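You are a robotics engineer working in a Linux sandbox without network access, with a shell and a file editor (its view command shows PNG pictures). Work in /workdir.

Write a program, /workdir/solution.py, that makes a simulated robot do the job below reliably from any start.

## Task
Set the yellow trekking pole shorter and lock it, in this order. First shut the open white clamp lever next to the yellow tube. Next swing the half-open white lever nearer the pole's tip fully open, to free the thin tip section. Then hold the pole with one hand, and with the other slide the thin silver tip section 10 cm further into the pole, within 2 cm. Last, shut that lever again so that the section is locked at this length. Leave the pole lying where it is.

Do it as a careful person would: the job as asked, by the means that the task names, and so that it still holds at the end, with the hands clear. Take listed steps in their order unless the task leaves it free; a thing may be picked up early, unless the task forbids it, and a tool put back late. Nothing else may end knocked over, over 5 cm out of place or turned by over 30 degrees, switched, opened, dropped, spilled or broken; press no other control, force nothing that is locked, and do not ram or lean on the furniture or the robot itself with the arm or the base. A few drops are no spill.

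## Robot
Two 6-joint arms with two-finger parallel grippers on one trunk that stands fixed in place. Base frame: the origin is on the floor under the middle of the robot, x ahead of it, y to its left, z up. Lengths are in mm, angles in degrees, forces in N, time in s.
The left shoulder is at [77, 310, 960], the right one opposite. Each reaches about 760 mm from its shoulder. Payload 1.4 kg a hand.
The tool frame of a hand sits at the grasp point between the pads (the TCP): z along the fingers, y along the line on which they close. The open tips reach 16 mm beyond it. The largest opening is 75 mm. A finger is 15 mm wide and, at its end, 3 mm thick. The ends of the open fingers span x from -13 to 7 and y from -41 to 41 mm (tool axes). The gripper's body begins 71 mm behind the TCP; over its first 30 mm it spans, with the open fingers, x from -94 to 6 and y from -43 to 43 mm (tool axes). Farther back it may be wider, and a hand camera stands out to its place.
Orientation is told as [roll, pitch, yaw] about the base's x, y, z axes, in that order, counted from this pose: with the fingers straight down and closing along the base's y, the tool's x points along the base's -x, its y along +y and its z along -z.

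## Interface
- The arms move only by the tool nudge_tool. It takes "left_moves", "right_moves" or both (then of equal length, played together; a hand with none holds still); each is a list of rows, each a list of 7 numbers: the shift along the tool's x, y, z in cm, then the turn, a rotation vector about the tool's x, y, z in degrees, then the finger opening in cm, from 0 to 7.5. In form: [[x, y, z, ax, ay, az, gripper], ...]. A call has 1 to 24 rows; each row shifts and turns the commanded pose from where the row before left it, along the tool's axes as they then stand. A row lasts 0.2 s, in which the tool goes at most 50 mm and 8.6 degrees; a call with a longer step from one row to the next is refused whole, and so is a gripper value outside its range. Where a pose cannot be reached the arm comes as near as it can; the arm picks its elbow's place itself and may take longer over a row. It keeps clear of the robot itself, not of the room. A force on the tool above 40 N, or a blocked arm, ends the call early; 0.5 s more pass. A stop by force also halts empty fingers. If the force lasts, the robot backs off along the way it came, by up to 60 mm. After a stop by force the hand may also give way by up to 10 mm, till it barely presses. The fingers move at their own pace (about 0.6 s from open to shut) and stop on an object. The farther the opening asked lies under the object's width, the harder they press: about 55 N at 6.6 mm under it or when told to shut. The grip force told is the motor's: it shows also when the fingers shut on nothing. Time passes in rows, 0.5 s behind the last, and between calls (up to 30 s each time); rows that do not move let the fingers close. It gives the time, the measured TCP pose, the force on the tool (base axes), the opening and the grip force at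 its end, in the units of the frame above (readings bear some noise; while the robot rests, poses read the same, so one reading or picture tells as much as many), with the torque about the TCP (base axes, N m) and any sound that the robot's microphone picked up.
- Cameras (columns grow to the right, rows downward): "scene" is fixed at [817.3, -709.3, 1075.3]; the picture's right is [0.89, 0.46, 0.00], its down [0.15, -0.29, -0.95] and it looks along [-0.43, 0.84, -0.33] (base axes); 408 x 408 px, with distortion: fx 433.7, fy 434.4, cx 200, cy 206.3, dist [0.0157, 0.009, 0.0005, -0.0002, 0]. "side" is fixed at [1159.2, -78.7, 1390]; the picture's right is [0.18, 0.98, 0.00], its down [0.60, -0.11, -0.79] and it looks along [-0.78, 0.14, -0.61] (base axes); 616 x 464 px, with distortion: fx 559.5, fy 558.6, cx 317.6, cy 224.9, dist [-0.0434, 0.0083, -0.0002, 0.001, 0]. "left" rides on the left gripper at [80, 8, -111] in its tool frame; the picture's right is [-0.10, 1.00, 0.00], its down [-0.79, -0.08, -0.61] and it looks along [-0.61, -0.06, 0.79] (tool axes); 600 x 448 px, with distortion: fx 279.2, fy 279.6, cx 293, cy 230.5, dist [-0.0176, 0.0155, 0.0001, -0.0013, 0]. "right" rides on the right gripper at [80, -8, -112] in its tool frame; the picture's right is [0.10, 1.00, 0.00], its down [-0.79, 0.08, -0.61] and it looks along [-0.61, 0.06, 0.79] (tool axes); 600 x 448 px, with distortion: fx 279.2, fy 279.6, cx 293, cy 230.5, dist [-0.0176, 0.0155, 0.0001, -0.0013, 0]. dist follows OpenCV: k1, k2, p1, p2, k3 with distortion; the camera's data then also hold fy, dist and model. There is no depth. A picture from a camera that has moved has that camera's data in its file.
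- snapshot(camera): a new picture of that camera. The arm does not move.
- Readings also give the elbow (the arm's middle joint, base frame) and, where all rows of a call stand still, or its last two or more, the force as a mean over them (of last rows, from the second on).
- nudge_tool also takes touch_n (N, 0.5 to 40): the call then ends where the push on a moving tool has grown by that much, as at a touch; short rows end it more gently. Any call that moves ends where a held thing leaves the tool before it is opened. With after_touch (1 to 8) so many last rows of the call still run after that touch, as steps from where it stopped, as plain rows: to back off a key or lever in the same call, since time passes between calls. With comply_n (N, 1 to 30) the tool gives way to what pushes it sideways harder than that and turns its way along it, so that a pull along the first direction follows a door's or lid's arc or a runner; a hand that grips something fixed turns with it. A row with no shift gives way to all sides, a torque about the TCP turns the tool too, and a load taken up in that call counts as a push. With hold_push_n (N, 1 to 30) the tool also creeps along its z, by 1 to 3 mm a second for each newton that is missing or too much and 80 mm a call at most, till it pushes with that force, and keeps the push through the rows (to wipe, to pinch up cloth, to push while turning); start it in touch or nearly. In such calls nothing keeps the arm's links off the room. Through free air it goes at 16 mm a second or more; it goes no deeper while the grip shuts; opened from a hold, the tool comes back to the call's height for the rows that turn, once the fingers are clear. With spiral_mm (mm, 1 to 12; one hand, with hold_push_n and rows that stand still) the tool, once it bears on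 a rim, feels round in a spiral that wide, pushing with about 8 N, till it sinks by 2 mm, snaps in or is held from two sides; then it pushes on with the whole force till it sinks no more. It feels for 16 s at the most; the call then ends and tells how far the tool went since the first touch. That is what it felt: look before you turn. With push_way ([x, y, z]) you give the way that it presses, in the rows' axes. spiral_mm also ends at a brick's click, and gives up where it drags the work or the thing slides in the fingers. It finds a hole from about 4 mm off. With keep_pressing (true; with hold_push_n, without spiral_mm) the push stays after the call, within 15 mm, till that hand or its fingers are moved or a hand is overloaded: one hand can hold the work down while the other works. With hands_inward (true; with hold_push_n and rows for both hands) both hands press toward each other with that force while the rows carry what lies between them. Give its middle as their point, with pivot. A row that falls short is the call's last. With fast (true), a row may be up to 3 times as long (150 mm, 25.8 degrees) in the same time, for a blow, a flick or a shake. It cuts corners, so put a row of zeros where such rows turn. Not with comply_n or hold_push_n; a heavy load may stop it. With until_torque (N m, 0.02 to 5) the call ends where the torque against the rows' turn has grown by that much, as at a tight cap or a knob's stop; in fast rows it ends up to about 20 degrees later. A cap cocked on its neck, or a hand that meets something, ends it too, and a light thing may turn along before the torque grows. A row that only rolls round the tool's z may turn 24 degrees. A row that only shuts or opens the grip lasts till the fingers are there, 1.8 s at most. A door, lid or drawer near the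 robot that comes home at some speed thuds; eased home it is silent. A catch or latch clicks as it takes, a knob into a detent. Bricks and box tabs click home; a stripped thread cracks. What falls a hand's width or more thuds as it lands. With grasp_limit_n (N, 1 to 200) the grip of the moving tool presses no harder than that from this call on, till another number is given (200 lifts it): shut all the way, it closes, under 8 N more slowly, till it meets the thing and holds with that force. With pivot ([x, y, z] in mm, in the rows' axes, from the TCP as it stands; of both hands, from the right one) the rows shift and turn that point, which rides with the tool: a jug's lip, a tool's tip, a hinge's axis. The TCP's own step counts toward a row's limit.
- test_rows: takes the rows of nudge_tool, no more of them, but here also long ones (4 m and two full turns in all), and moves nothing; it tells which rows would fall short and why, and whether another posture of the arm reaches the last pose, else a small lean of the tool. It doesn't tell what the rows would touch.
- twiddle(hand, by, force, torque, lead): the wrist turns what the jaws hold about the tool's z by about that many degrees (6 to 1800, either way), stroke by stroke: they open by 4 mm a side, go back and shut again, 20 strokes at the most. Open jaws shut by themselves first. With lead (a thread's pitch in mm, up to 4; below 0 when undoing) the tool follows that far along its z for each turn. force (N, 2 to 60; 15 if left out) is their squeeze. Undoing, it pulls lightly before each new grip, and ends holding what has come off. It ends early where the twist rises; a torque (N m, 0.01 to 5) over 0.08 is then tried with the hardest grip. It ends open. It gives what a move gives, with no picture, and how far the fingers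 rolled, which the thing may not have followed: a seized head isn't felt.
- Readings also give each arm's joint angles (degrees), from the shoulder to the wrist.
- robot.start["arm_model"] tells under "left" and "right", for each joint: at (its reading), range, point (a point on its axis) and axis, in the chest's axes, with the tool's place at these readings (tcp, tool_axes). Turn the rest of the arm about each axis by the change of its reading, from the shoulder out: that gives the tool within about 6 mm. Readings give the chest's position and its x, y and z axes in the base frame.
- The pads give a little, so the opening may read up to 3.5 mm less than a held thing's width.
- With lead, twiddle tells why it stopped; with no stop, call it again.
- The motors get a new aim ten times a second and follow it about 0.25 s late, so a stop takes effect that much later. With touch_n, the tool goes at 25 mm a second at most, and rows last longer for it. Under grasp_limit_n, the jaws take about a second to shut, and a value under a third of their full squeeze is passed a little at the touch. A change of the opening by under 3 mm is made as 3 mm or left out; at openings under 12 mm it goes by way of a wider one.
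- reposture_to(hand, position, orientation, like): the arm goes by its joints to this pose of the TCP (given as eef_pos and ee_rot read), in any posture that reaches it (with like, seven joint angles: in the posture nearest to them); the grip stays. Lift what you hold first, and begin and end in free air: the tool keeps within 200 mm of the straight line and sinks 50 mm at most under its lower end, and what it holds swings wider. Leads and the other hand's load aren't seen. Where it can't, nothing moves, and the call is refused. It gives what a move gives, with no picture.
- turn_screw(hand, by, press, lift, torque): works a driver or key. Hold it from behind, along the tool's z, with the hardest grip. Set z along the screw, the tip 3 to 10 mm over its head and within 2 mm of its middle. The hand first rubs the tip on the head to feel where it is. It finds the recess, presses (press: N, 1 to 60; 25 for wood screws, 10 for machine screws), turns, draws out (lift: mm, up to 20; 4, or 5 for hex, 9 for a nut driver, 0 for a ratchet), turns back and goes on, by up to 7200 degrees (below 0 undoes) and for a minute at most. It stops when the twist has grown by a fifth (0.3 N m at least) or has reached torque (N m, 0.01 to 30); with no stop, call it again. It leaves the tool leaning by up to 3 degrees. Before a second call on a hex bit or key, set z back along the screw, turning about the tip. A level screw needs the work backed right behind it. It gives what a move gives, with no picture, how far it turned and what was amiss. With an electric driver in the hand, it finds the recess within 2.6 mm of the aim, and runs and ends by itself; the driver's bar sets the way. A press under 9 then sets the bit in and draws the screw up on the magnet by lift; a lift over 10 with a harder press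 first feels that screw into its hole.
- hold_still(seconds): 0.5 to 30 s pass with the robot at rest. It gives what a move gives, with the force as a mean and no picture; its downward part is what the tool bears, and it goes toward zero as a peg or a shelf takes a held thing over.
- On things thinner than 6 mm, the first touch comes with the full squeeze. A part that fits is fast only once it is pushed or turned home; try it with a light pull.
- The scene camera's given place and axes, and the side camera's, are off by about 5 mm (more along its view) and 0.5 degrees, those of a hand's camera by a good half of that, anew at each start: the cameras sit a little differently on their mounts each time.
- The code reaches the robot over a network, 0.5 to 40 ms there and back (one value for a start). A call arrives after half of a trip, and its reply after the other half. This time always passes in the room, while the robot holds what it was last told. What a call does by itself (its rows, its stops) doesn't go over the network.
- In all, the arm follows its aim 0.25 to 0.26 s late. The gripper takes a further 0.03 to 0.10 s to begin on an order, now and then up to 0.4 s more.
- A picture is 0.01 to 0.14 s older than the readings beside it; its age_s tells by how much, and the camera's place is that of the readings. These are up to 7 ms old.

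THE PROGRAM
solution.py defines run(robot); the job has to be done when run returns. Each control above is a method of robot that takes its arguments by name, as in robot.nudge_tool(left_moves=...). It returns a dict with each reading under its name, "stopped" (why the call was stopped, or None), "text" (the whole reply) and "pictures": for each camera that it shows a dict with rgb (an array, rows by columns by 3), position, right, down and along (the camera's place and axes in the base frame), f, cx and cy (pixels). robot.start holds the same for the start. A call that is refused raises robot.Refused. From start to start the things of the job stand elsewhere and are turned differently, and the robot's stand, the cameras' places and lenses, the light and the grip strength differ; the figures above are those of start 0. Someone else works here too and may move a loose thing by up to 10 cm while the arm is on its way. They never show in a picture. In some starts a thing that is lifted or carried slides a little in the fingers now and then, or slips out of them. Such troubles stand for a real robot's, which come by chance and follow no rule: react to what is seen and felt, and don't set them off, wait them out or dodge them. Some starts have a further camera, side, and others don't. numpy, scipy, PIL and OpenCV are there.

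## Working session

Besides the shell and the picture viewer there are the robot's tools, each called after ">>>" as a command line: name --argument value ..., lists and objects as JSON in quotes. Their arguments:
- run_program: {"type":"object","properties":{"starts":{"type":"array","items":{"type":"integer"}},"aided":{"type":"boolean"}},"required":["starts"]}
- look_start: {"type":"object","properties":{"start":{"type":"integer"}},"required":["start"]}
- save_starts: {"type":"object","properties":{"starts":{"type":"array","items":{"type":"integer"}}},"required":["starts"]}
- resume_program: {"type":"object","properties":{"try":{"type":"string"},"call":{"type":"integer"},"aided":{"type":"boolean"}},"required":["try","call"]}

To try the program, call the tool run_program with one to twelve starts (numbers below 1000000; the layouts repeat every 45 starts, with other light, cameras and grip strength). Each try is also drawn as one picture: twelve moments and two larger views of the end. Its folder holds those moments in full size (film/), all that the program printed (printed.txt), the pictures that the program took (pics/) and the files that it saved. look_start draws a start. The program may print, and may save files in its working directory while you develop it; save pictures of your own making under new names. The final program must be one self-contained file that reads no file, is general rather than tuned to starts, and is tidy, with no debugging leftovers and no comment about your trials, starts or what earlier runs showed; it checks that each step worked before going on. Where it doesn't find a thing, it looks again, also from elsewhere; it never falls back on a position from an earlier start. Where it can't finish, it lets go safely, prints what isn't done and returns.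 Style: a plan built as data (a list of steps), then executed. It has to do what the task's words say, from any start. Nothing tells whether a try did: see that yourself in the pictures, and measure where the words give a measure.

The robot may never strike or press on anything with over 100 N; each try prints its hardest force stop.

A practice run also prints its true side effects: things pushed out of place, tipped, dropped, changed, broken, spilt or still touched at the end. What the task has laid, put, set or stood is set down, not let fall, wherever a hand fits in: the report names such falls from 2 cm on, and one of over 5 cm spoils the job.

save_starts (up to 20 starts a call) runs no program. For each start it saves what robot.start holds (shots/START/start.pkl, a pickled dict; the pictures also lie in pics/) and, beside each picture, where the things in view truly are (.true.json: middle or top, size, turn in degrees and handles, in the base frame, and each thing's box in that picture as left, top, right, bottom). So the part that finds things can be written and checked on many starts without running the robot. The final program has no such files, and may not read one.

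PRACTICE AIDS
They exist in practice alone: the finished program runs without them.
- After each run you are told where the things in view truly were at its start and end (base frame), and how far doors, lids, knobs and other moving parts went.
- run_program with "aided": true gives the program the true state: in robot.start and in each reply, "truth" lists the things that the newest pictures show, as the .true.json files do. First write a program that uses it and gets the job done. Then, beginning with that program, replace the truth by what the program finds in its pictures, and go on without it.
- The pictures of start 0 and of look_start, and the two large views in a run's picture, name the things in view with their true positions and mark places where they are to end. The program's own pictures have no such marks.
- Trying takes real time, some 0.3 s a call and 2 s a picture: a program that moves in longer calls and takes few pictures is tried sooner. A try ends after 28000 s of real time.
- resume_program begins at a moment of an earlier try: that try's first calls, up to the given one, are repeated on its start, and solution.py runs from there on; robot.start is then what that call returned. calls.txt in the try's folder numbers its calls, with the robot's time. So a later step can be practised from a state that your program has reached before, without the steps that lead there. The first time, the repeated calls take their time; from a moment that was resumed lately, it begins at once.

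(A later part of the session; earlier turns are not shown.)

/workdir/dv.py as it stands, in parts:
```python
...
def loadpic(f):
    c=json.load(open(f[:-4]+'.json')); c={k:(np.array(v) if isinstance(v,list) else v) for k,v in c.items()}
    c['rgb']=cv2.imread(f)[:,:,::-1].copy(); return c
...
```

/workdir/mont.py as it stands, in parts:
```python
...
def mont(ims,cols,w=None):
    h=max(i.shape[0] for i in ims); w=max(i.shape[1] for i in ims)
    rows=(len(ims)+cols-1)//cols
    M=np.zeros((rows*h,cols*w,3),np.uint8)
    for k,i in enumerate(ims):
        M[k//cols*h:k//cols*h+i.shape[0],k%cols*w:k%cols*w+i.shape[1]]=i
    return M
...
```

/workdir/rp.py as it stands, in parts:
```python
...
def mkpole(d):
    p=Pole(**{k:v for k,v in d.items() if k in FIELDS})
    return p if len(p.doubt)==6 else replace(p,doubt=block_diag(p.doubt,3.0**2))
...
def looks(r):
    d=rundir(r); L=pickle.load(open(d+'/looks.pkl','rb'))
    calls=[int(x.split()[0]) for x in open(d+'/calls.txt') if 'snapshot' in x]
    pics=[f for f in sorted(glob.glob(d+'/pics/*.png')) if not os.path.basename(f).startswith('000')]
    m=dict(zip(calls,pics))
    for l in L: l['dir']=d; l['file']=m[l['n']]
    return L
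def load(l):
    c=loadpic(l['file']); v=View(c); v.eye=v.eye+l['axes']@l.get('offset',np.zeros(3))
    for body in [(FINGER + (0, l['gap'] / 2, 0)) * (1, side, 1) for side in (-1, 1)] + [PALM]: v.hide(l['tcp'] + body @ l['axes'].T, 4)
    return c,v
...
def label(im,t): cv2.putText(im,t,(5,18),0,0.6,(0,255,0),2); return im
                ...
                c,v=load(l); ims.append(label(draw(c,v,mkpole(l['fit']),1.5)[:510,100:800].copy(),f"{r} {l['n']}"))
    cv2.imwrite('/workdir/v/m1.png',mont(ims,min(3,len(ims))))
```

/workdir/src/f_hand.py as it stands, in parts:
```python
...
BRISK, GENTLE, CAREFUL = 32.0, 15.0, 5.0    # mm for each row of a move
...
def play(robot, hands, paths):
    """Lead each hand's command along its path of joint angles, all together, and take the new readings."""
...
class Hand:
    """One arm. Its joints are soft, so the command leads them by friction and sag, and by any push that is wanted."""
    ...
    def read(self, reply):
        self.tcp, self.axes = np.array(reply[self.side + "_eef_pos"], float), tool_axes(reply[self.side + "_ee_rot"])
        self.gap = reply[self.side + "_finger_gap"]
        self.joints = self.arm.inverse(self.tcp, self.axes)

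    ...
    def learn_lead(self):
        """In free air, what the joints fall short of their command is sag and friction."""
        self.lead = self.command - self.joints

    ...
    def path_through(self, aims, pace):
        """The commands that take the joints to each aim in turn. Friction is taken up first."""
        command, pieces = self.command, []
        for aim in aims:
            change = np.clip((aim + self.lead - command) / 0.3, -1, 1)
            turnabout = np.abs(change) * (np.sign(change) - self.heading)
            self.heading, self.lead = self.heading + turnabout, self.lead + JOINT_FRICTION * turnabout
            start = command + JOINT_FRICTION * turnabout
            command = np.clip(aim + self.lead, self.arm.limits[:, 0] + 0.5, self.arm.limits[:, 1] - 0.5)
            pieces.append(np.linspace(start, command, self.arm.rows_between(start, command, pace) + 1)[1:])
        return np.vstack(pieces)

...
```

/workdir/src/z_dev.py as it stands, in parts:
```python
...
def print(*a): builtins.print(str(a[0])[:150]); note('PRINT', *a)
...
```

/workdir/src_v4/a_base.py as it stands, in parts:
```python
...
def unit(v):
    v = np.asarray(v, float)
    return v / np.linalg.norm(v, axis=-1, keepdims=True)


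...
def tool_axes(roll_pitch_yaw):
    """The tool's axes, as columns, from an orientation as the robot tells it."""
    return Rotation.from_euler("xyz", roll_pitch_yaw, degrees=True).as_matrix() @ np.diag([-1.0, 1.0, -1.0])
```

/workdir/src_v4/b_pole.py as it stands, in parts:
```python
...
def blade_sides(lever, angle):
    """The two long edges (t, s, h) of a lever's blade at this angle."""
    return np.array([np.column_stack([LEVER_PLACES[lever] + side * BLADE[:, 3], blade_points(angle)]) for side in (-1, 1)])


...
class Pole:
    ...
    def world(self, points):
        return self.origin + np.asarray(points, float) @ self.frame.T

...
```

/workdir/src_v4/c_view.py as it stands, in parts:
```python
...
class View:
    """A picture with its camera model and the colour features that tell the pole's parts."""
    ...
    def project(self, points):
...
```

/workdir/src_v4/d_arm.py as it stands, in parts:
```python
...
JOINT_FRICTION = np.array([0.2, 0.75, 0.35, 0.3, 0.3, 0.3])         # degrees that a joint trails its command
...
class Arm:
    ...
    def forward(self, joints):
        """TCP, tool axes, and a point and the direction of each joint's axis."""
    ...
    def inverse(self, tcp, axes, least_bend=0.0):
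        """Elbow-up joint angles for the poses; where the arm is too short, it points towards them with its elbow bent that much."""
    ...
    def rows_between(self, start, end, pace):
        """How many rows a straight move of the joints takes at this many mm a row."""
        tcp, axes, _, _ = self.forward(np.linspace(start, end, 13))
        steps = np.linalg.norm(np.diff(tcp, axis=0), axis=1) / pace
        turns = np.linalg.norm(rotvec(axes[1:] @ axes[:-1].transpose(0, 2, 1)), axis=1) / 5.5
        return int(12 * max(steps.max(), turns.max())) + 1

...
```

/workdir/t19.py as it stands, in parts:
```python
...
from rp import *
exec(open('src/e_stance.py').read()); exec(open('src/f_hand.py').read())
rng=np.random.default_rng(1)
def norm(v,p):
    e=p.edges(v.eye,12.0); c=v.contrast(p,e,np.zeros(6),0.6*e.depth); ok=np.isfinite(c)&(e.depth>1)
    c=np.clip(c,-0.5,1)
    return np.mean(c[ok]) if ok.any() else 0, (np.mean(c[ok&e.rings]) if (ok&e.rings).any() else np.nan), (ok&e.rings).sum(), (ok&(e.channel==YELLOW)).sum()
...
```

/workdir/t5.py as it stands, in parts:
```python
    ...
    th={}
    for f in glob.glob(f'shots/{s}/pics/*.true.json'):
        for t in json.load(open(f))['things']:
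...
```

```bash
cd /workdir && python - <<'E'
p='src/f_hand.py'; s=open(p).read()
s=s.replace("            pieces.append(np.linspace(start, command, self.arm.rows_between(start, command, pace) + 1)[1:])","""            piece = np.linspace(start, command, self.arm.rows_between(start, command, pace) + 1)
            pieces.append(piece if pace > GENTLE and turnabout.any() else piece[1:])""")
open(p,'w').write(s)
p='src/d_arm.py'; s=open(p).read()
s=s.replace("axis=1) / 5.5","axis=1) / 5.0"); open(p,'w').write(s)
E
./key.sh 022 "LEVER|PRESS|FELT|SWEPT|STANCE" | awk '/start70/{p=1} /start91/{p=0} p' | cut -c1-100 | sed -n 1,64p
```

```text
# 022_start70
   FELT 5.0 1.2 3.9 8.3 10.8 12.1 13.1 
   STANCE 0.0 c 3.8 x -0.2 0.9 0.3 z -0.7 0.1 -0.7
   STANCE 0.0 c 3.8 x -0.2 0.9 0.3 z -0.7 0.1 -0.7
   LEVER 0 110.0 0.51 [110 60 200 100] view 0.6 0.2 0.8
   SWEPT 0.3 -7.6 26.9 [42 60 200 100]
   STANCE 0.0 c 2.9 x -0.2 0.9 0.3 z -0.6 0.1 -0.8
   STANCE 0.0 c 2.9 x -0.2 0.9 0.3 z -0.6 0.1 -0.8
   LEVER 0 40.0 0.54 [42 60 200 100] view 0.6 0.2 0.8
   FELT 3.0 0.2 2.5 5.2 7.4 10.6 13.7 16.1 17.8 17.7 18.4 
   PRESS -2.7 1.2 26.9 [41 60 200 100]
   PRESS -1.3 1.2 26.4 [40 60 200 100]
   PRESS -1.2 2.9 24.7 [37 60 200 100]
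   PRESS -0.3 3.9 22.4 [33 60 200 100]
PRINT Could not shut the upper lever: row 9 steps farther than a row can; nothing moved
   FELT 5.0 -0.1 4.7 10.3 12.5 13.6 15.1 16.3 
   STANCE 0.0 c 3.7 x 0.2 1.0 -0.2 z -0.7 0.0 -0.7
   STANCE 0.0 c 3.8 x 0.2 1.0 -0.1 z -0.7 0.1 -0.7
   LEVER 0 30.0 0.55 [33 60 200 100] view 0.6 0.2 0.7
   STANCE 0.0 c 3.8 x 0.2 1.0 -0.1 z -0.7 0.1 -0.7
   STANCE 0.0 c 3.8 x 0.2 1.0 -0.1 z -0.7 0.1 -0.7
   LEVER 0 30.0 0.55 [33 60 200 100] view 0.6 0.2 0.7
   FELT 3.0 -0.7 6.2 7.8 9.2 11.1 14.4 16.5 16.8 16.6 
   PRESS -2.8 -1.1 24.1 [33 60 200 100]
   PRESS 1.6 -4.0 20.2 [33 60 200 100]
   PRESS 2.8 -10.4 14.5 [33 60 200 100]
   PRESSED 2.8 -10.4 14.5 False [33 60 200 100]
   LEVER 0 30.0 0.55 [33 60 200 100] view 0.6 0.2 0.7
   FELT 3.0 0.5 1.5 4.9 6.7 10.9 15.0 15.2 15.6 16.1 
   PRESS -4.1 -1.7 24.5 [33 60 200 100]
   PRESS 0.1 -5.3 20.7 [33 60 200 100]
   PRESS 1.8 -10.5 16.6 [33 60 200 100]
   PRESSED 1.8 -10.5 16.6 False [33 60 200 100]
   LEVER 0 30.0 0.54 [33 60 200 100] view 0.7 0.2 0.7
   FELT 3.0 -0.6 3.5 7.0 7.8 10.6 13.3 15.0 15.7 16.1 
   PRESS -3.2 -2.3 24.3 [33 60 200 100]
   PRESS 1.2 -5.5 20.8 [33 60 200 100]
   PRESS 1.8 -10.2 16.3 [33 60 200 100]
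   PRESSED 1.8 -10.2 16.3 False [33 60 200 100]
   LEVER 0 30.0 0.52 [33 60 200 100] view 0.7 0.2 0.7
   FELT 3.0 0.1 1.5 4.4 6.7 10.1 13.6 14.5 14.9 15.4 
   PRESS -5.4 -1.4 25.3 [32 60 200 100]
   PRESS -1.2 -4.8 22.0 [32 60 200 100]
   PRESS 2.0 -10.3 16.5 [32 60 200 100]
   PRESSED 2.0 -10.3 16.5 False [32 60 200 100]
   LEVER 0 30.0 0.53 [32 60 200 100] view 0.6 0.2 0.7
   FELT 3.0 -0.4 4.0 7.3 10.5 13.4 15.7 15.8 16.1 17.2 17.9 
   PRESS -3.8 -3.4 22.2 [32 60 200 100]
   PRESS -0.0 -6.0 20.2 [32 60 200 100]
   PRESS 2.2 -10.5 16.1 [32 60 200 100]
   PRESSED 2.2 -10.5 16.1 False [32 60 200 100]
   LEVER 0 25.0 0.53 [32 60 200 100] view 0.7 0.2 0.7
PRINT Could not shut the upper lever: the lever does not shut
   FELT 5.0 1.3 -0.7 6.6 9.6 11.1 12.5 
   STANCE 0.0 c 3.9 x -0.2 1.0 -0.0 z -0.7 -0.2 -0.7
   STANCE 0.0 c 3.8 x -0.2 1.0 0.1 z -0.7 -0.1 -0.7
   LEVER 0 30.0 0.58 [32 60 200 100] view 0.6 0.3 0.8
   STANCE 0.0 c 3.2 x -0.2 0.9 0.3 z -0.6 0.2 -0.8
   STANCE 0.0 c 3.2 x -0.2 0.9 0.3 z -0.6 0.2 -0.8
   LEVER 0 30.0 0.56 [32 60 200 100] view 0.6 0.1 0.8
   FELT 3.0 2.1 1.7 3.6 6.5 9.9 12.9 14.6 15.0 15.2 
   PRESS -2.1 0.5 26.0 [32 60 200 100]
   PRESS -1.2 0.2 25.4 [32 60 200 100]
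   PRESS -1.3 0.8 24.4 [32 60 200 100]
```

```bash
cd /workdir && awk '/Could not shut the upper lever: the lever did not swing/{exit} {print}' runs/022_start91/log.txt | cut -d'|' -f1,2,5 | cut -c1-150
```

```text
== take hold of the pole 0
7 r LOOK m=37 sh=0.92 ch -7.3 -35.4 5.4 -4.6 1.2 -0.0 sd 15.1 19.1 18.6 3.3 3.3 1.0 skew 1.1 1.0 4.2 [110 60 200 100] 
  8 r to -220.0 0.0 0.0 | at -217.8 -0.9 5.3 | dq -0.3 -0.8 0.6 -0.2 -0.2 0.4
9 r LOOK m=37 sh=0.83 ch -2.7 8.2 -2.8 -0.2 0.3 0.0 sd 7.0 7.7 13.5 1.4 2.8 1.8 skew 1.5 1.2 4.2 [110 60 200 100] 
  10 r fingers 42 -> 41.9
  11 r to -220.0 0.0 0.0 | at -219.9 3.0 -2.3 | dq -0.3 0.8 0.1 -0.3 -0.2 0.3
  12 r to -220.0 0.0 0.0 | at -219.7 -0.5 -0.8 | dq -0.3 0.8 -0.9 0.3 -0.1 -0.1
13 r LOOK m=34 sh=0.78 ch -1.3 -1.9 8.4 -0.2 0.4 -0.0 sd 5.9 5.9 11.8 1.2 2.8 2.3 skew 0.4 1.9 4.2 [110 60 200 100] 
  14 r to -220.0 0.0 0.0 | at -220.8 -0.5 2.5 | dq -0.3 1.3 -1.3 1.1 -0.2 -0.1
  15 r to -220.0 0.0 0.0 | at -220.4 -0.2 -1.5 | dq -0.1 0.6 -0.1 0.1 -0.3 -0.0
  16 r to -219.5 -1.5 -4.7 | at -219.5 -1.8 -5.1 | dq -0.0 0.4 0.9 -0.6 -0.2 0.1
  17 r to -219.0 -3.1 -9.5 | at -218.1 -2.5 -9.8 | dq -0.1 0.7 -0.5 -0.2 -0.2 0.1
  18 r to -218.4 -4.6 -14.2 | at -217.4 -6.2 -11.5 | dq -0.0 0.8 -0.2 -0.2 -0.1 0.2
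  19 r to -217.9 -6.1 -18.9 | at -217.2 -5.9 -13.0 | dq 0.0 1.4 -0.5 -0.8 -0.0 0.3
  20 r to -217.4 -7.7 -23.6 | at -216.5 -6.4 -13.6 | dq -0.0 2.0 -0.6 -1.4 -0.1 0.3
  21 r to -216.9 -9.2 -28.4 | at -216.8 -6.9 -14.4 | dq 0.1 2.5 -0.6 -2.2 0.0 0.4
   FELT 5.0 1.4 5.5 10.3 13.1 14.4 15.2 16.0 
   TOUCH 4.0 0.1 -0.3 -0.9 1.0 0.0 0.1
  22 r to -220.0 0.0 0.0 | at -220.3 7.5 -5.4 | dq -0.2 -1.0 0.0 -0.8 -0.1 -0.2
  23 r to -220.0 0.0 0.0 | at -220.2 -11.2 11.7 | dq -0.1 -0.4 0.0 -0.2 -0.1 -0.1
PRINT Could not take hold of the pole: the right hand is kept from its place
  24 r to -222.9 -2.4 35.4 | at -223.1 -9.2 43.4 | dq -0.1 -0.9 0.3 -1.0 0.2 0.0
  25 r to -223.1 -9.2 95.0 | at -222.9 -15.4 101.9 | dq -0.1 -0.8 -0.2 0.2 0.2 -0.1
  26 r fingers 75 -> 74.9
== take hold of the pole 28
35 r LOOK m=39 sh=0.92 ch -10.2 -37.2 5.9 -5.0 1.1 -0.0 sd 15.1 19.0 18.5 3.3 3.3 0.9 skew 1.1 0.9 4.5 [110 60 200 100] 
  36 r to -220.0 0.0 0.0 | at -219.6 3.3 -1.3 | dq -0.5 -0.6 -0.2 -0.1 -0.4 0.4
37 r LOOK m=36 sh=0.89 ch -2.6 2.0 1.1 -0.0 0.2 0.0 sd 7.6 8.3 13.8 1.5 2.9 1.7 skew 1.4 1.1 4.5 [110 60 200 100] 
  38 r fingers 42 -> 41.9
  39 r to -220.0 0.0 0.0 | at -220.3 -0.6 2.7 | dq -0.4 1.5 -1.7 0.6 -0.4 0.3
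40 r LOOK m=36 sh=0.79 ch 0.3 3.7 -0.4 0.1 -0.0 0.0 sd 5.7 6.0 11.6 1.3 2.8 2.3 skew 2.7 1.1 4.4 [110 60 200 100] 
  41 r to -220.0 0.0 0.0 | at -219.1 4.0 -6.7 | dq -0.4 -0.6 -1.0 0.2 -0.3 0.2
  42 r to -220.0 0.0 0.0 | at -220.8 -1.2 0.9 | dq -0.4 -0.8 -0.3 -0.2 -0.3 0.2
  43 r to -219.5 -1.5 -4.7 | at -219.5 -4.5 -0.0 | dq -0.2 1.1 -0.6 0.1 -0.3 0.5
  44 r to -219.0 -3.1 -9.5 | at -219.0 -6.8 -4.0 | dq -0.2 1.1 -0.8 0.0 -0.2 0.6
  45 r to -218.4 -4.6 -14.2 | at -218.8 -8.7 -8.2 | dq -0.1 1.3 -1.1 0.3 -0.2 0.6
  46 r to -217.9 -6.1 -18.9 | at -218.1 -11.3 -8.6 | dq -0.1 1.6 -0.7 -0.3 -0.2 0.6
  47 r to -217.4 -7.7 -23.6 | at -217.3 -11.6 -9.7 | dq -0.1 2.1 -0.7 -1.1 -0.1 0.7
   FELT 5.0 -0.5 1.5 6.0 10.5 11.8 13.0 
   TOUCH 7.0 0.1 -0.3 -0.9 1.0 0.0 0.1
  48 r to -220.0 0.0 0.0 | at -220.9 2.0 -1.0 | dq -0.4 -1.1 0.4 -0.8 -0.3 0.0
  49 r to -220.0 0.0 0.0 | at -218.6 -6.4 9.2 | dq -0.2 1.3 -0.6 -0.1 -0.2 0.1
   GRIP 1.4 -6.4 9.2 0.1 -0.3 -0.9
  50 r fingers 0 -> 18.6
   GRIPPED 0.6 -5.3 7.0 18.6
== shut the upper lever 51
   STANCE 0.0 c 13.4 x 0.8 -0.6 -0.2 z -0.6 -0.5 -0.6
  52 l to 0.0 -10.0 105.0 | at -0.1 -12.3 107.7 | dq 0.8 0.8 -0.5 0.1 -0.4 -0.2
53 l LOOK m=32 sh=0.71 ch -15.0 -1.6 10.4 -1.3 -1.1 -0.0 sd 15.7 15.8 14.5 3.3 3.3 0.9 skew 0.1 -1.1 1.1 [110 60 200 100] 
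   STANCE 0.0 c 17.0 x 0.8 -0.6 -0.2 z -0.6 -0.5 -0.6
  54 l to -22.0 0.0 91.9 | at -23.1 0.5 92.2 | dq 0.7 0.8 -0.9 0.1 0.1 -0.0
55 l LOOK m=33 sh=0.74 ch -1.9 -1.7 0.9 0.0 -0.0 0.0 sd 3.7 2.7 4.4 0.8 2.6 1.7 skew 0.1 -0.9 1.4 [110 60 200 100] 
   LEVER 0 110.0 0.30 [110 60 200 100] view 0.6 0.1 0.8
  56 l to 50.0 36.0 91.9 | at 50.3 35.7 91.4 | dq 0.3 -0.8 -0.2 0.0 -0.7 -0.4
57 l LOOK m=31 sh=0.68 ch 1.3 -1.2 1.8 -0.1 -0.4 -0.0 sd 9.8 9.6 9.2 2.3 2.9 2.3 skew 0.2 -1.1 1.3 [110 60 200 100] 
   LEVER 0 110.0 0.28 [110 60 200 100] view 0.8 0.2 0.6
  58 l to 110.0 84.0 91.9 | at 110.7 84.0 91.4 | dq 0.4 -0.9 0.1 -0.6 -0.5 -0.1
59 l LOOK m=47 sh=0.66 ch -2.5 0.3 2.2 -0.4 -1.0 0.0 sd 11.0 10.0 10.5 2.3 3.0 2.7 skew 0.3 -1.5 1.4 [110 60 200 100] 
   LEVER 0 110.0 0.34 [110 60 200 100] view 0.8 0.4 0.5
  60 l fingers 8 -> 8.0
  61 l to 0.0 -50.0 56.0 | at 0.0 -48.0 56.0 | dq 0.8 2.1 -3.9 2.4 0.1 -0.0
  62 l to 0.0 -50.0 30.0 | at -1.3 -51.7 32.0 | dq 0.7 1.7 -2.9 1.9 0.0 -0.3
  63 l to 0.0 3.0 29.0 | at -4.7 -5.7 37.9 | dq 0.7 -0.6 0.5 1.1 0.1 0.6
   SWEPT -4.7 -5.7 37.9 [72 60 200 100]
  65 l to -4.7 -8.7 50.0 | at -4.6 -10.8 49.8 | dq 0.6 1.1 -1.7 1.3 -0.2 0.1
  66 l to 0.5 -3.6 64.8 | at 0.1 -4.0 63.2 | dq 0.5 1.3 -2.1 1.5 -0.1 0.2
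  67 l to 0.1 -4.0 95.0 | at 0.6 -3.9 89.7 | dq 0.5 -0.7 -1.8 1.1 -0.2 -0.1
  68 l fingers 75 -> 74.9
   STANCE 0.0 c 4.8 x 0.8 -0.6 0.1 z -0.3 -0.6 -0.7
  69 l to 0.0 -10.0 105.0 | at -0.7 -11.0 104.8 | dq 0.8 -1.1 -0.8 0.3 0.2 -0.2
70 l LOOK m=35 sh=0.91 ch 1.6 3.4 -1.1 0.7 0.5 -0.0 sd 10.1 9.0 9.7 2.3 2.6 3.1 skew 0.3 -1.4 0.8 [69 60 200 100] 
   STANCE 0.0 c 4.7 x 0.8 -0.6 0.1 z -0.3 -0.6 -0.7
  71 l to 38.0 36.0 89.2 | at 37.7 35.0 90.8 | dq 0.4 -1.1 0.3 -0.7 0.2 -0.3
72 l LOOK m=48 sh=0.71 ch 4.0 -0.7 1.7 0.1 0.7 -0.0 sd 3.5 3.5 4.2 0.9 2.1 3.5 skew 1.0 -1.3 0.1 [69 60 200 100] 
   LEVER 0 65.0 0.28 [69 60 200 100] view 0.6 0.3 0.8
  73 l to -34.0 12.0 89.2 | at -34.7 12.6 90.9 | dq 0.7 0.8 -1.0 0.5 0.1 0.2
74 l LOOK m=29 sh=0.73 ch -2.7 -2.3 -0.6 -0.4 -0.1 -0.0 sd 9.5 9.7 9.2 2.3 2.6 3.8 skew 1.0 -1.4 0.2 [69 60 200 100] 
   LEVER 0 70.0 0.41 [69 60 200 100] view 0.3 0.2 0.9
```

```bash
cd /workdir && awk '/STANCE 0.0 c 3.8 x 0.2 1.0 -0.1/{c++} c>=3{print} /PRESSED 2.8 -10.4/{exit}' runs/022_start70/log.txt | cut -d'|' -f1,2,3,5 | cut -c1-150; grep -n "" runs/022_start70/calls.txt | sed -n 108,112p | cut -c1-200
```

```text
   STANCE 0.0 c 3.8 x 0.2 1.0 -0.1 z -0.7 0.1 -0.7
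  103 l to 26.0 -24.0 88.1 | at 31.2 -20.5 74.0 | F -4.0 -2.2 -2.6 | dq 0.1 -1.3 -0.5 -0.6 -0.5 0.0
  104 l to 26.0 -24.0 88.1 | at 22.8 -24.7 95.2 | F -9.6 -4.9 -2.8 | dq 0.1 -0.7 -0.9 0.1 -0.1 0.1
105 l LOOK m=43 sh=0.76 ch -1.3 -2.9 1.1 -0.3 -0.5 -0.0 sd 2.5 2.7 2.5 0.9 1.4 2.8 skew -2.7 -2.2 -0.8 [33 60 200 100] 
   LEVER 0 30.0 0.55 [33 60 200 100] view 0.6 0.2 0.7
  106 l fingers 8 -> 8.1
  107 l to 0.0 -3.1 54.0 | at 0.7 -3.4 55.6 | F 6.8 3.9 2.6 | dq 0.5 1.3 -2.0 0.7 0.4 0.8
  108 l to 0.0 -3.1 40.8 | at -1.1 -3.2 41.4 | F 1.9 0.7 1.7 | dq 0.5 1.1 -1.4 0.3 0.4 0.8
  109 l to 0.0 -2.3 37.9 | at 0.9 -1.9 34.7 | F 0.6 -1.1 1.5 | dq 0.4 0.9 -1.0 0.5 0.0 0.5
  110 l to 0.0 -1.5 35.0 | at 1.3 -0.9 33.3 | F 0.1 -0.8 1.5 | dq 0.4 1.2 -1.1 0.3 0.1 0.6
  111 l to 0.0 -0.7 32.1 | at 0.9 -1.1 31.7 | F 0.8 -0.3 1.9 | dq 0.5 1.2 -0.9 0.1 0.2 0.7
  112 l to 0.0 0.1 29.2 | at 0.8 -0.7 29.9 | F -0.7 -0.6 2.0 | dq 0.5 1.3 -1.0 0.2 0.2 0.7
  113 l to 0.0 0.8 26.3 | at 0.7 -0.2 26.6 | F 0.1 -0.5 2.2 | dq 0.6 1.2 -0.9 0.2 0.2 0.7
  114 l to 0.0 1.6 23.4 | at 0.4 -0.2 24.5 | F 0.5 -0.7 2.6 | dq 0.6 1.2 -0.7 0.1 0.3 0.8
  115 l to 0.0 2.4 20.5 | at -0.3 -0.2 24.2 | F 5.5 2.2 3.9 | dq 0.7 1.5 -0.7 0.1 0.3 0.7
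  116 l to 0.0 3.2 17.6 | at -2.8 -1.1 24.1 | F -0.7 -1.5 1.5 | dq 0.7 1.6 -0.6 0.7 0.2 0.5
   FELT 3.0 -0.7 6.2 7.8 9.2 11.1 14.4 16.5 16.8 16.6 
   PRESS -2.8 -1.1 24.1 [33 60 200 100]
   PRESS 1.6 -4.0 20.2 [33 60 200 100]
   PRESS 2.8 -10.4 14.5 [33 60 200 100]
   PRESSED 2.8 -10.4 14.5 False [33 60 200 100]
108:108 161.3 s nudge_tool
109:109 162.1 s nudge_tool
110:110 162.8 s nudge_tool
111:111 163.6 s nudge_tool
112:112 164.3 s nudge_tool
```

```bash
cd /workdir && cat > solution.py <<'E'
def run(robot):
    for c in ('left','right','side'):
        try: robot.snapshot(camera=c)
        except Exception as e: print(e)
E
```

```text
(no output)
```

>>> resume_program --try "022_start70" --call 116 --aided true

```text
start 70: the program ran to its end; ended at 167 s after 3 calls; force stops 0; side effects: pole is still touched; pole lever1 is still touched; picture: runs/023_start70/film.png
truly, at the start (base frame, mm): pole eight upper lever middle [580.0, -15.0, 742.0], turned to 110.0 degrees (shut 0.0, open 110.0); pole eight lower lever middle [478.0, 91.0, 741.0], turned to 60.0 degrees (shut 0.0, open 110.0); number eight trekking pole middle [718.0, -198.0, 729.0], turned 131.0 degrees; pole eight lower section middle [442.0, 111.0, 720.0], slid to 200.0 (shut 0.0, open 330.0); pole eight middle section middle [585.0, -51.0, 721.0], slid to 100.0 (shut 0.0, open 340.0)
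truly, at the end (base frame, mm): pole eight upper lever middle [571.0, -24.0, 739.0], turned to 32.8 degrees (shut 0.0, open 110.0); pole eight lower lever middle [476.0, 89.0, 741.0], turned to 59.9 degrees (shut 0.0, open 110.0); number eight trekking pole middle [717.0, -200.0, 729.0], turned 131.0 degrees; pole eight lower section middle [441.0, 109.0, 720.0], slid to 200.0 (shut 0.0, open 330.0); pole eight middle section middle [584.0, -53.0, 721.0], slid to 100.0 (shut 0.0, open 340.0); tool drawer middle [689.0, -35.0, 593.0], slid to 0.0 (shut 0.0, open 300.0); wrist strap middle [717.0, -333.0, 715.0]; wrist strap middle [673.0, -407.0, 716.0]; wrist strap middle [853.0, -358.0, 727.0]; wrist strap middle [752.0, -423.0, 730.0]; wrist strap middle [629.0, -468.0, 716.0]; wrist strap middle [701.0, -482.0, 730.0]; wrist strap middle [553.0, -489.0, 715.0]; wrist strap middle [692.0, -581.0, 729.0]; number one trekking pole middle [926.0, -537.0, 732.0], turned -43.0 degrees; number two trekking pole middle [900.0, -567.0, 732.0], turned -43.0 degrees
truly, parts that move: pole eight upper lever turns from 0 (shut) to 110 (open) degrees: 110 at the start, 32.8 to 110 on the way, 32.8 at the end; pole eight lower lever turns from 0 (shut) to 110 (open) degrees: 60 at the start, 59.9 to 60 on the way, 59.9 at the end; pole eight lower section slides from 0 (shut) to 330 (open) mm: 200 at the start, 200 to 200 on the way, 200 at the end; pole eight middle section slides from 0 (shut) to 340 (open) mm: 100 at the start, 100 to 100 on the way, 100 at the end; tool drawer slides from 0 (shut) to 300 (open) mm: 0 at the start, 0 to 0 on the way, 0 at the end
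```

```bash
cd /workdir && ls runs/023_start70/pics | tail -8; cat > t30.py <<'E'
from rp import *
d='runs/023_start70/pics/'; fs=sorted(glob.glob(d+'*.png'))[-3:]
l=[l for l in looks('022_start70') if l['n']==105][0]; p=mkpole(l['fit']); p=replace(p,levers=(33.,60.))
ims=[]
for f in fs:
    c=loadpic(f); v=View(c); th={t['name']:t for t in json.load(open(f[:-4]+'.true.json'))['things']} if os.path.exists(f[:-4]+'.true.json') else {}
    if 'left' in f: v.eye=v.eye+l['axes']@l['offset']
    q=v.project(np.array([571.,-24,739])) if 'left' not in f else v.project(p.world([0,0,25]))
    R=90 if 'left' in f else 60 if 'right' in f else 35
    sc=600/(2*R); M=np.array([[sc,0,300-sc*q[0]],[0,sc,300-sc*q[1]]])
    im=cv2.warpAffine(c['rgb'][:,:,::-1],M,(600,600),flags=cv2.INTER_CUBIC)
    im=np.clip(255*(im/255.)**0.6,0,255).astype(np.uint8)
    if 'left' in f:
        for side in blade_sides(0,33.):
            for k in v.project(p.world(side))@M[:,:2].T+M[:,2]: cv2.circle(im,tuple(np.round(k).astype(int)),2,(0,0,255),-1)
    ims.append(label(im,os.path.basename(f)))
cv2.imwrite('v/m1.png',mont(ims,3))
E
python t30.py
```

```text
138_left.json
138_left.png
139_right.json
139_right.png
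140_side.json
140_side.png
```

View /workdir/v/m1.png

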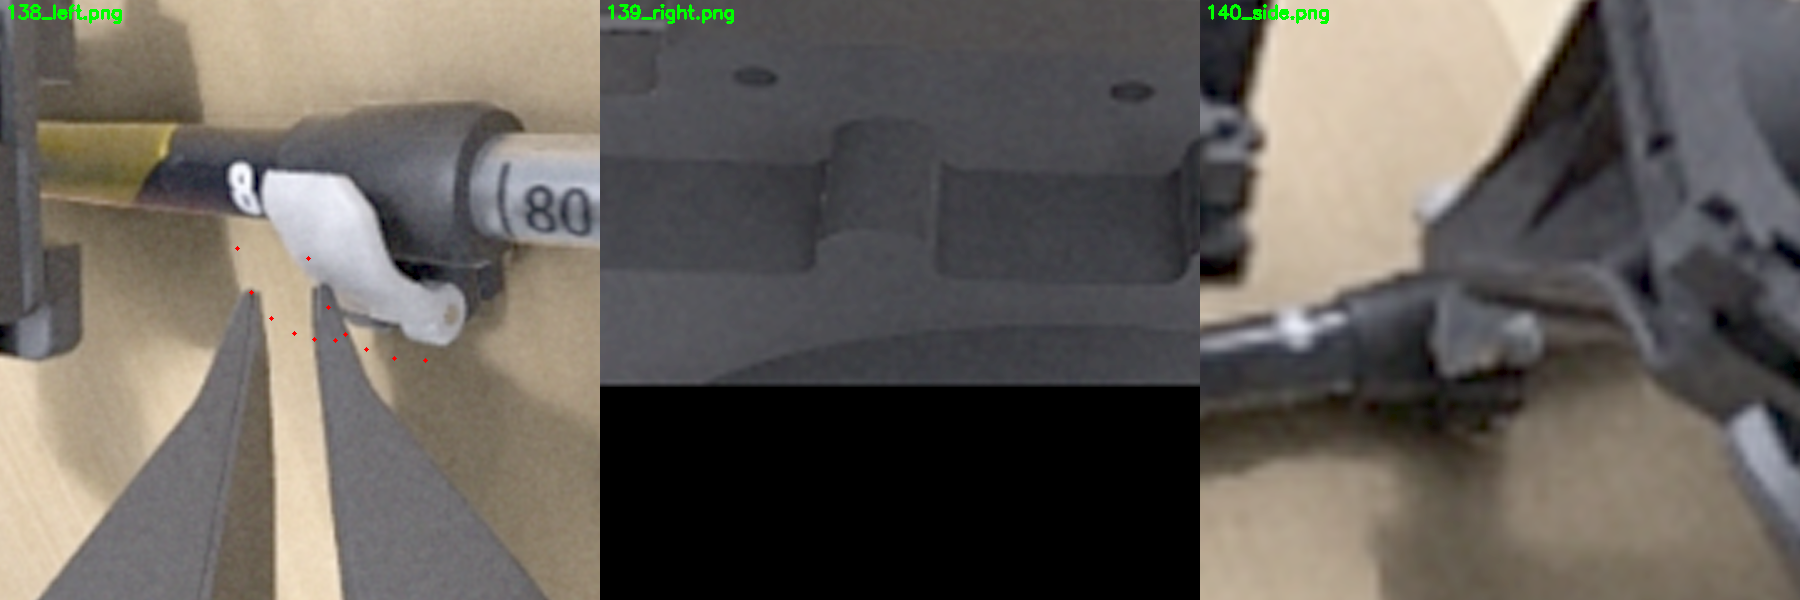

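```bash
cd /workdir && cat src/[a-f]_*.py > solution.py && cat >> solution.py <<'E'

import pickle
def note(*a): pass
def r1(x): return ''
MODE=[0]
def path_through(self, aims, pace):
    command, pieces = self.command, []
    for aim in aims:
        change = np.clip((aim + self.lead - command) / 0.3, -1, 1)
        turnabout = np.abs(change) * (np.sign(change) - self.heading)
        self.heading, self.lead = self.heading + turnabout, self.lead + JOINT_FRICTION * turnabout
        start = command + JOINT_FRICTION * turnabout
        command = np.clip(aim + self.lead, self.arm.limits[:, 0] + 0.5, self.arm.limits[:, 1] - 0.5)
        n = self.arm.rows_between(start, command, pace)
        if MODE[0]==0: share=np.linspace(0,1,n+1)[0 if pace>GENTLE else 1:]
        if MODE[0]==1: share=1-np.linspace(1,0,max(2*n,4)+1)**2
        if MODE[0]==2: share=np.r_[np.linspace(0,1,n+1)[:-1],1-np.array([.4,.2,.1,.04,0])/n]
        pieces.append(start+np.outer(share,command-start))
    return np.vstack(pieces)
Hand.path_through=path_through
def run(robot):
    hands=[]; hands+=[Hand(robot,s,hands) for s in('left','right')]; out=[]
    for mode in (0,1,2):
        MODE[0]=mode; rng=np.random.default_rng(0)
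        for k in range(36):
            if k%12==0: C=[np.array(c,float) for c in [((620,200,860),(450,-250,860)),((420,350,860),(640,-230,860)),((560,130,860),(330,-400,880))][k//12]]
            size=(60,25,5,5)[k%4]; pace=(BRISK,GENTLE,GENTLE,GENTLE)[k%4]
            aims={}; P={}
            for h,c in zip(hands,C):
                P[h]=(c if k%4==0 else h.tcp)+size*unit(rng.normal(size=3))
                aims[h]=h.arm.inverse(P[h],tool_axes((0,-35,0)),17.)
            before={h:(h.joints,h.command) for h in hands}
            play(robot,hands,{h:h.path_through([a],pace) for h,a in aims.items()})
            for h in hands:
                out.append(dict(mode=mode,k=k,size=size,side=h.side,miss=h.tcp-h.arm.forward(aims[h])[0],j0=before[h][0],c0=before[h][1],j=h.joints,c=h.command,aim=aims[h],heading=h.heading)); h.learn_lead()
    pickle.dump(out,open('ease.pkl','wb'))
    for mode in (0,1,2):
        print(mode,[(s,np.percentile([np.linalg.norm(o['miss']) for o in out if o['mode']==mode and o['size']==s and o['k']%12],(50,90)).round(1).tolist()) for s in (60,25,5)])
E
```

```text
(no output)
```

>>> run_program --starts '[91,48]' --aided true

```text
start 91: the program ran to its end; ended at 182 s after 109 calls; force stops 0; side effects: none; picture: runs/024_start91/film.png
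truly, at the start (base frame, mm): pole eight upper lever middle [670.0, -15.0, 742.0], turned to 110.0 degrees (shut 0.0, open 110.0); pole eight lower lever middle [670.0, 132.0, 742.0], turned to 60.0 degrees (shut 0.0, open 110.0); number eight trekking pole middle [642.0, -243.0, 729.0], turned 87.0 degrees; pole eight lower section middle [659.0, 171.0, 721.0], slid to 200.0 (shut 0.0, open 330.0); wrist strap middle [630.0, -452.0, 727.0]
truly, at the end (base frame, mm): pole eight upper lever middle [670.0, -15.0, 742.0], turned to 110.0 degrees (shut 0.0, open 110.0); pole eight lower lever middle [670.0, 132.0, 742.0], turned to 60.0 degrees (shut 0.0, open 110.0); number eight trekking pole middle [642.0, -243.0, 729.0], turned 87.0 degrees; pole eight lower section middle [659.0, 171.0, 721.0], slid to 200.0 (shut 0.0, open 330.0); number one trekking pole middle [775.0, 184.0, 732.0], turned 92.0 degrees; pole eight middle section middle [649.0, -45.0, 722.0], slid to 100.0 (shut 0.0, open 340.0); number two trekking pole middle [815.0, 187.0, 732.0], turned 92.0 degrees; pole one middle section middle [769.0, 309.0, 726.0], slid to 27.0 (shut 0.0, open 340.0); pole one lower section middle [768.0, 325.0, 726.0], slid to -0.0 (shut 0.0, open 330.0); number three trekking pole middle [852.0, 192.0, 733.0], turned 92.0 degrees; pole two middle section middle [809.0, 292.0, 726.0], slid to 0.0 (shut 0.0, open 340.0); pole two lower section middle [808.0, 308.0, 726.0], slid to 0.0 (shut 0.0, open 330.0); wrist strap middle [818.0, -19.0, 730.0]; pole three middle section middle [847.0, 287.0, 726.0], slid to 0.0 (shut 0.0, open 340.0); number four trekking pole middle [892.0, 189.0, 735.0], turned 92.0 degrees; wrist strap middle [630.0, -452.0, 727.0]
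truly, parts that move: pole eight upper lever turns from 0 (shut) to 110 (open) degrees: 110 at the start, 110 to 110 on the way, 110 at the end; pole eight lower lever turns from 0 (shut) to 110 (open) degrees: 60 at the start, 60 to 60 on the way, 60 at the end; pole eight lower section slides from 0 (shut) to 330 (open) mm: 200 at the start, 200 to 200 on the way, 200 at the end; pole one middle section slides from 0 (shut) to 340 (open) mm: 27 at the start, 27 to 27 on the way, 27 at the end; pole one lower section slides from 0 (shut) to 330 (open) mm: -0 at the start, -0 to -0 on the way, -0 at the end; pole two middle section slides from 0 (shut) to 340 (open) mm: 0 at the start, 0 to 0 on the way, 0 at the end; pole two lower section slides from 0 (shut) to 330 (open) mm: 0 at the start, 0 to 0 on the way, 0 at the end; pole eight middle section slides from 0 (shut) to 340 (open) mm: 100 at the start, 100 to 100 on the way, 100 at the end
0 [(60, [2.7, 4.8]), (25, [2.6, 4.1]), (5, [3.2, 5.9])]
1 [(60, [1.5, 3.3]), (25, [2.7, 5.8]), (5, [2.1, 5.7])]
2 [(60, [2.2, 3.6]), (25, [3.3, 5.2]), (5, [2.2, 4.7])]

start 48: the program ran to its end; ended at 182 s after 109 calls; force stops 0; side effects: none; picture: runs/024_start48/film.png
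truly, at the start (base frame, mm): pole eight upper lever middle [495.0, -137.0, 737.0], turned to 110.0 degrees (shut 0.0, open 110.0); pole eight lower lever middle [472.0, 8.0, 734.0], turned to 60.0 degrees (shut 0.0, open 110.0); number eight trekking pole middle [502.0, -367.0, 726.0], turned 96.0 degrees; pole eight lower section middle [455.0, 44.0, 713.0], slid to 200.0 (shut 0.0, open 330.0); pole eight middle section middle [479.0, -170.0, 717.0], slid to 100.0 (shut 0.0, open 340.0); pole eight lower thumb nut middle [476.0, 7.0, 704.0], turned to 360.0 degrees (shut 0.0, open 540.0)
truly, at the end (base frame, mm): pole eight upper lever middle [495.0, -137.0, 737.0], turned to 110.0 degrees (shut 0.0, open 110.0); pole eight lower lever middle [472.0, 8.0, 734.0], turned to 60.0 degrees (shut 0.0, open 110.0); number eight trekking pole middle [502.0, -367.0, 726.0], turned 96.0 degrees; pole eight lower section middle [455.0, 44.0, 713.0], slid to 200.0 (shut 0.0, open 330.0); wrist strap middle [371.0, -543.0, 715.0]; wrist strap middle [288.0, -564.0, 716.0]; pole eight lower thumb nut middle [476.0, 7.0, 704.0], turned to 360.0 degrees (shut 0.0, open 540.0); wrist strap middle [332.0, -631.0, 730.0]; wrist strap middle [214.0, -576.0, 716.0]; wrist strap middle [528.0, -575.0, 728.0]; wrist strap middle [254.0, -636.0, 730.0]; wrist strap middle [145.0, -537.0, 715.0]; wrist strap middle [178.0, -701.0, 729.0]; pole eight middle section middle [479.0, -170.0, 717.0], slid to 100.0 (shut 0.0, open 340.0); wrist strap middle [54.0, -574.0, 716.0]; number one trekking pole middle [374.0, -835.0, 732.0], turned -88.0 degrees
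truly, parts that move: pole eight upper lever turns from 0 (shut) to 110 (open) degrees: 110 at the start, 110 to 110 on the way, 110 at the end; pole eight lower lever turns from 0 (shut) to 110 (open) degrees: 60 at the start, 60 to 60 on the way, 60 at the end; pole eight lower section slides from 0 (shut) to 330 (open) mm: 200 at the start, 200 to 200 on the way, 200 at the end; pole eight middle section slides from 0 (shut) to 340 (open) mm: 100 at the start, 100 to 100 on the way, 100 at the end; pole eight lower thumb nut turns from 0 (shut) to 540 (open) degrees: 360 at the start, 360 to 360 on the way, 360 at the end; tool drawer slides from 0 (shut) to 300 (open) mm: 0 at the start, 0 to 0 on the way, 0 at the end
0 [(60, [2.9, 7.1]), (25, [2.5, 6.0]), (5, [2.4, 6.1])]
1 [(60, [1.4, 4.0]), (25, [2.5, 4.4]), (5, [2.4, 4.6])]
2 [(60, [1.8, 4.1]), (25, [3.3, 4.8]), (5, [2.6, 4.6])]
```

```bash
cd /workdir && cat > t31.py <<'E'
import pickle,numpy as np,sys
np.set_printoptions(precision=2,suppress=True,linewidth=150)
for r in ('024_start91','024_start48'):
    O=pickle.load(open(f'runs/{r}/ease.pkl','rb'))
    for mode in (0,1,2):
      for side in ('left','right'):
        S=[o for o in O if o['mode']==mode and o['side']==side]
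        lag=np.array([o['c']-o['j'] for o in S]); mv=np.array([o['j']-o['j0'] for o in S]); grp=np.eye(3)[[o['k']//12 for o in S]]
        F=[];R=[]
        for j in range(6):
            k=np.abs(mv[:,j])>0.2; A=np.column_stack([np.sign(mv[k,j]),grp[k]]); x=np.linalg.lstsq(A,lag[k,j],rcond=None)[0]; F.append(x[0]); R.append(np.std(lag[k,j]-A@x))
        print(r[4:],mode,side[0],'fr',np.array(F),'res',np.array(R))
O=pickle.load(open(f'runs/024_start48/ease.pkl','rb'))
for o in [o for o in O if o['mode']==1 and o['side']=='left'][:24]: print(o['size'],'want',o['aim']-o['j0'],'lag',o['c']-o['j'],'%.1f'%np.linalg.norm(o['miss']))
E
python t31.py
```

```text
start91 0 l fr [0.21 0.74 0.48 0.32 0.27 0.23] res [0.09 0.3  0.43 0.34 0.16 0.13]
start91 0 r fr [0.22 0.57 0.43 0.35 0.26 0.22] res [0.12 0.3  0.32 0.35 0.14 0.17]
start91 1 l fr [0.25 0.73 0.47 0.41 0.35 0.26] res [0.08 0.35 0.39 0.41 0.17 0.11]
start91 1 r fr [0.2  0.62 0.41 0.34 0.29 0.2 ] res [0.1  0.21 0.31 0.39 0.15 0.16]
start91 2 l fr [0.2  0.74 0.48 0.45 0.29 0.25] res [0.07 0.36 0.4  0.33 0.15 0.11]
start91 2 r fr [0.22 0.61 0.5  0.35 0.26 0.23] res [0.11 0.24 0.26 0.35 0.17 0.13]
start48 0 l fr [0.23 0.86 0.28 0.22 0.23 0.25] res [0.11 0.23 0.45 0.28 0.17 0.1 ]
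start48 0 r fr [0.26 0.61 0.45 0.37 0.31 0.29] res [0.13 0.24 0.25 0.23 0.16 0.14]
start48 1 l fr [0.19 0.73 0.36 0.37 0.28 0.26] res [0.09 0.24 0.44 0.35 0.17 0.14]
start48 1 r fr [0.19 0.6  0.47 0.38 0.26 0.26] res [0.1  0.2  0.27 0.27 0.14 0.11]
start48 2 l fr [0.23 0.78 0.41 0.4  0.34 0.26] res [0.1  0.32 0.58 0.4  0.13 0.16]
start48 2 r fr [0.21 0.59 0.43 0.41 0.27 0.29] res [0.09 0.23 0.27 0.29 0.14 0.1 ]
60 want [ -5.56   0.04 -20.23  19.18  -3.08  -4.63] lag [-0.4   0.27  0.2  -0.31 -0.88 -0.45] 1.9
25 want [-1.91  6.29 -9.42  2.67 -1.46 -1.79] lag [-0.31  0.56  0.03  0.1  -0.72 -0.49] 2.9
5 want [ 0.17 -1.28  2.76 -0.95  0.2   0.03] lag [-0.09 -0.56 -0.76  0.33 -0.2  -0.21] 4.2
5 want [-0.5  -0.15  0.54 -0.72 -0.17 -0.2 ] lag [-0.21 -0.73  0.47 -0.53 -0.39  0.02] 4.6
60 want [  0.04   8.41   2.99 -11.2    0.01   0.21] lag [-0.18  0.95  0.16 -0.49 -0.33  0.33] 0.8
25 want [ 1.01 -8.   16.4  -8.41  0.63  0.74] lag [ 0.23 -0.95  0.45 -0.67  0.23  0.18] 2.5
5 want [ 0.2  -1.42  1.94 -0.79  0.23 -0.2 ] lag [ 0.25 -1.02  0.29 -0.44  0.21 -0.11] 1.4
5 want [-0.37  1.01 -2.12  1.07 -0.25 -0.22] lag [-0.17  1.24 -1.28  0.88 -0.34 -0.14] 3.6
60 want [ -3.9    7.22 -24.8   17.91  -2.25  -3.07] lag [-0.18  1.38 -1.47  0.84 -0.29 -0.29] 0.9
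25 want [ -0.41 -10.26  17.8   -7.65  -0.08  -0.42] lag [-0.24 -0.61  0.08 -0.43 -0.34 -0.28] 0.9
5 want [ 0.3  -0.71  0.51 -0.09  0.15  0.31] lag [ 0.13 -1.15  0.6  -0.5   0.08  0.46] 2.5
5 want [-0.35  1.03 -2.21  1.07 -0.08 -0.13] lag [-0.26  1.29 -1.42  0.87 -0.05  0.07] 2.8
60 want [-12.12 -47.73  66.53 -18.44  -7.   -10.08] lag [-0.05 -0.6   0.38 -0.53 -0.33 -0.18] 3.9
25 want [-4.27  0.67 -1.35  0.87 -2.6  -3.6 ] lag [-0.25  0.44 -0.39  0.12 -0.57 -0.37] 3.5
5 want [-0.53 -1.24  1.17 -0.38 -0.43 -0.47] lag [-0.02 -0.58  0.19 -0.09 -0.1  -0.1 ] 3.4
5 want [-0.67  0.63 -0.75  0.94 -0.04 -0.48] lag [-0.19  0.89 -0.9   0.75 -0.22 -0.06] 2.6
60 want [  6.41   9.13  18.43 -28.18   3.63   5.47] lag [ 0.2   0.8  -0.02 -0.24  0.25  0.54] 0.6
25 want [ 3.51 -3.64  0.14  3.11  1.89  2.89] lag [ 0.2  -0.51  0.19 -0.03  0.13  0.22] 1.5
5 want [-0.2  -0.66  1.25 -0.59 -0.25 -0.49] lag [ 0.08 -0.59  0.29 -0.37 -0.02 -0.19] 1.7
5 want [ 0.55 -0.23 -1.13  1.65  0.58  0.53] lag [ 0.27 -0.51 -0.89  0.84  0.32  0.18] 1.2
60 want [-14.29   4.49 -17.36  14.04  -8.24 -11.97] lag [-0.23  0.33 -0.24  0.17 -0.49 -0.39] 2.1
25 want [-1.81 -3.24  7.03 -4.24 -1.16 -1.42] lag [-0.14 -0.59  0.22 -0.4  -0.31 -0.06] 2.6
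5 want [-0.69  0.75 -1.16  0.9  -0.25 -0.32] lag [-0.15  0.62 -0.49  0.06 -0.24 -0.16] 2.5
5 want [-0.56 -0.98  1.29 -0.66 -0.23 -0.56] lag [-0.16 -0.54  0.49 -0.57 -0.46 -0.35] 4.2
```

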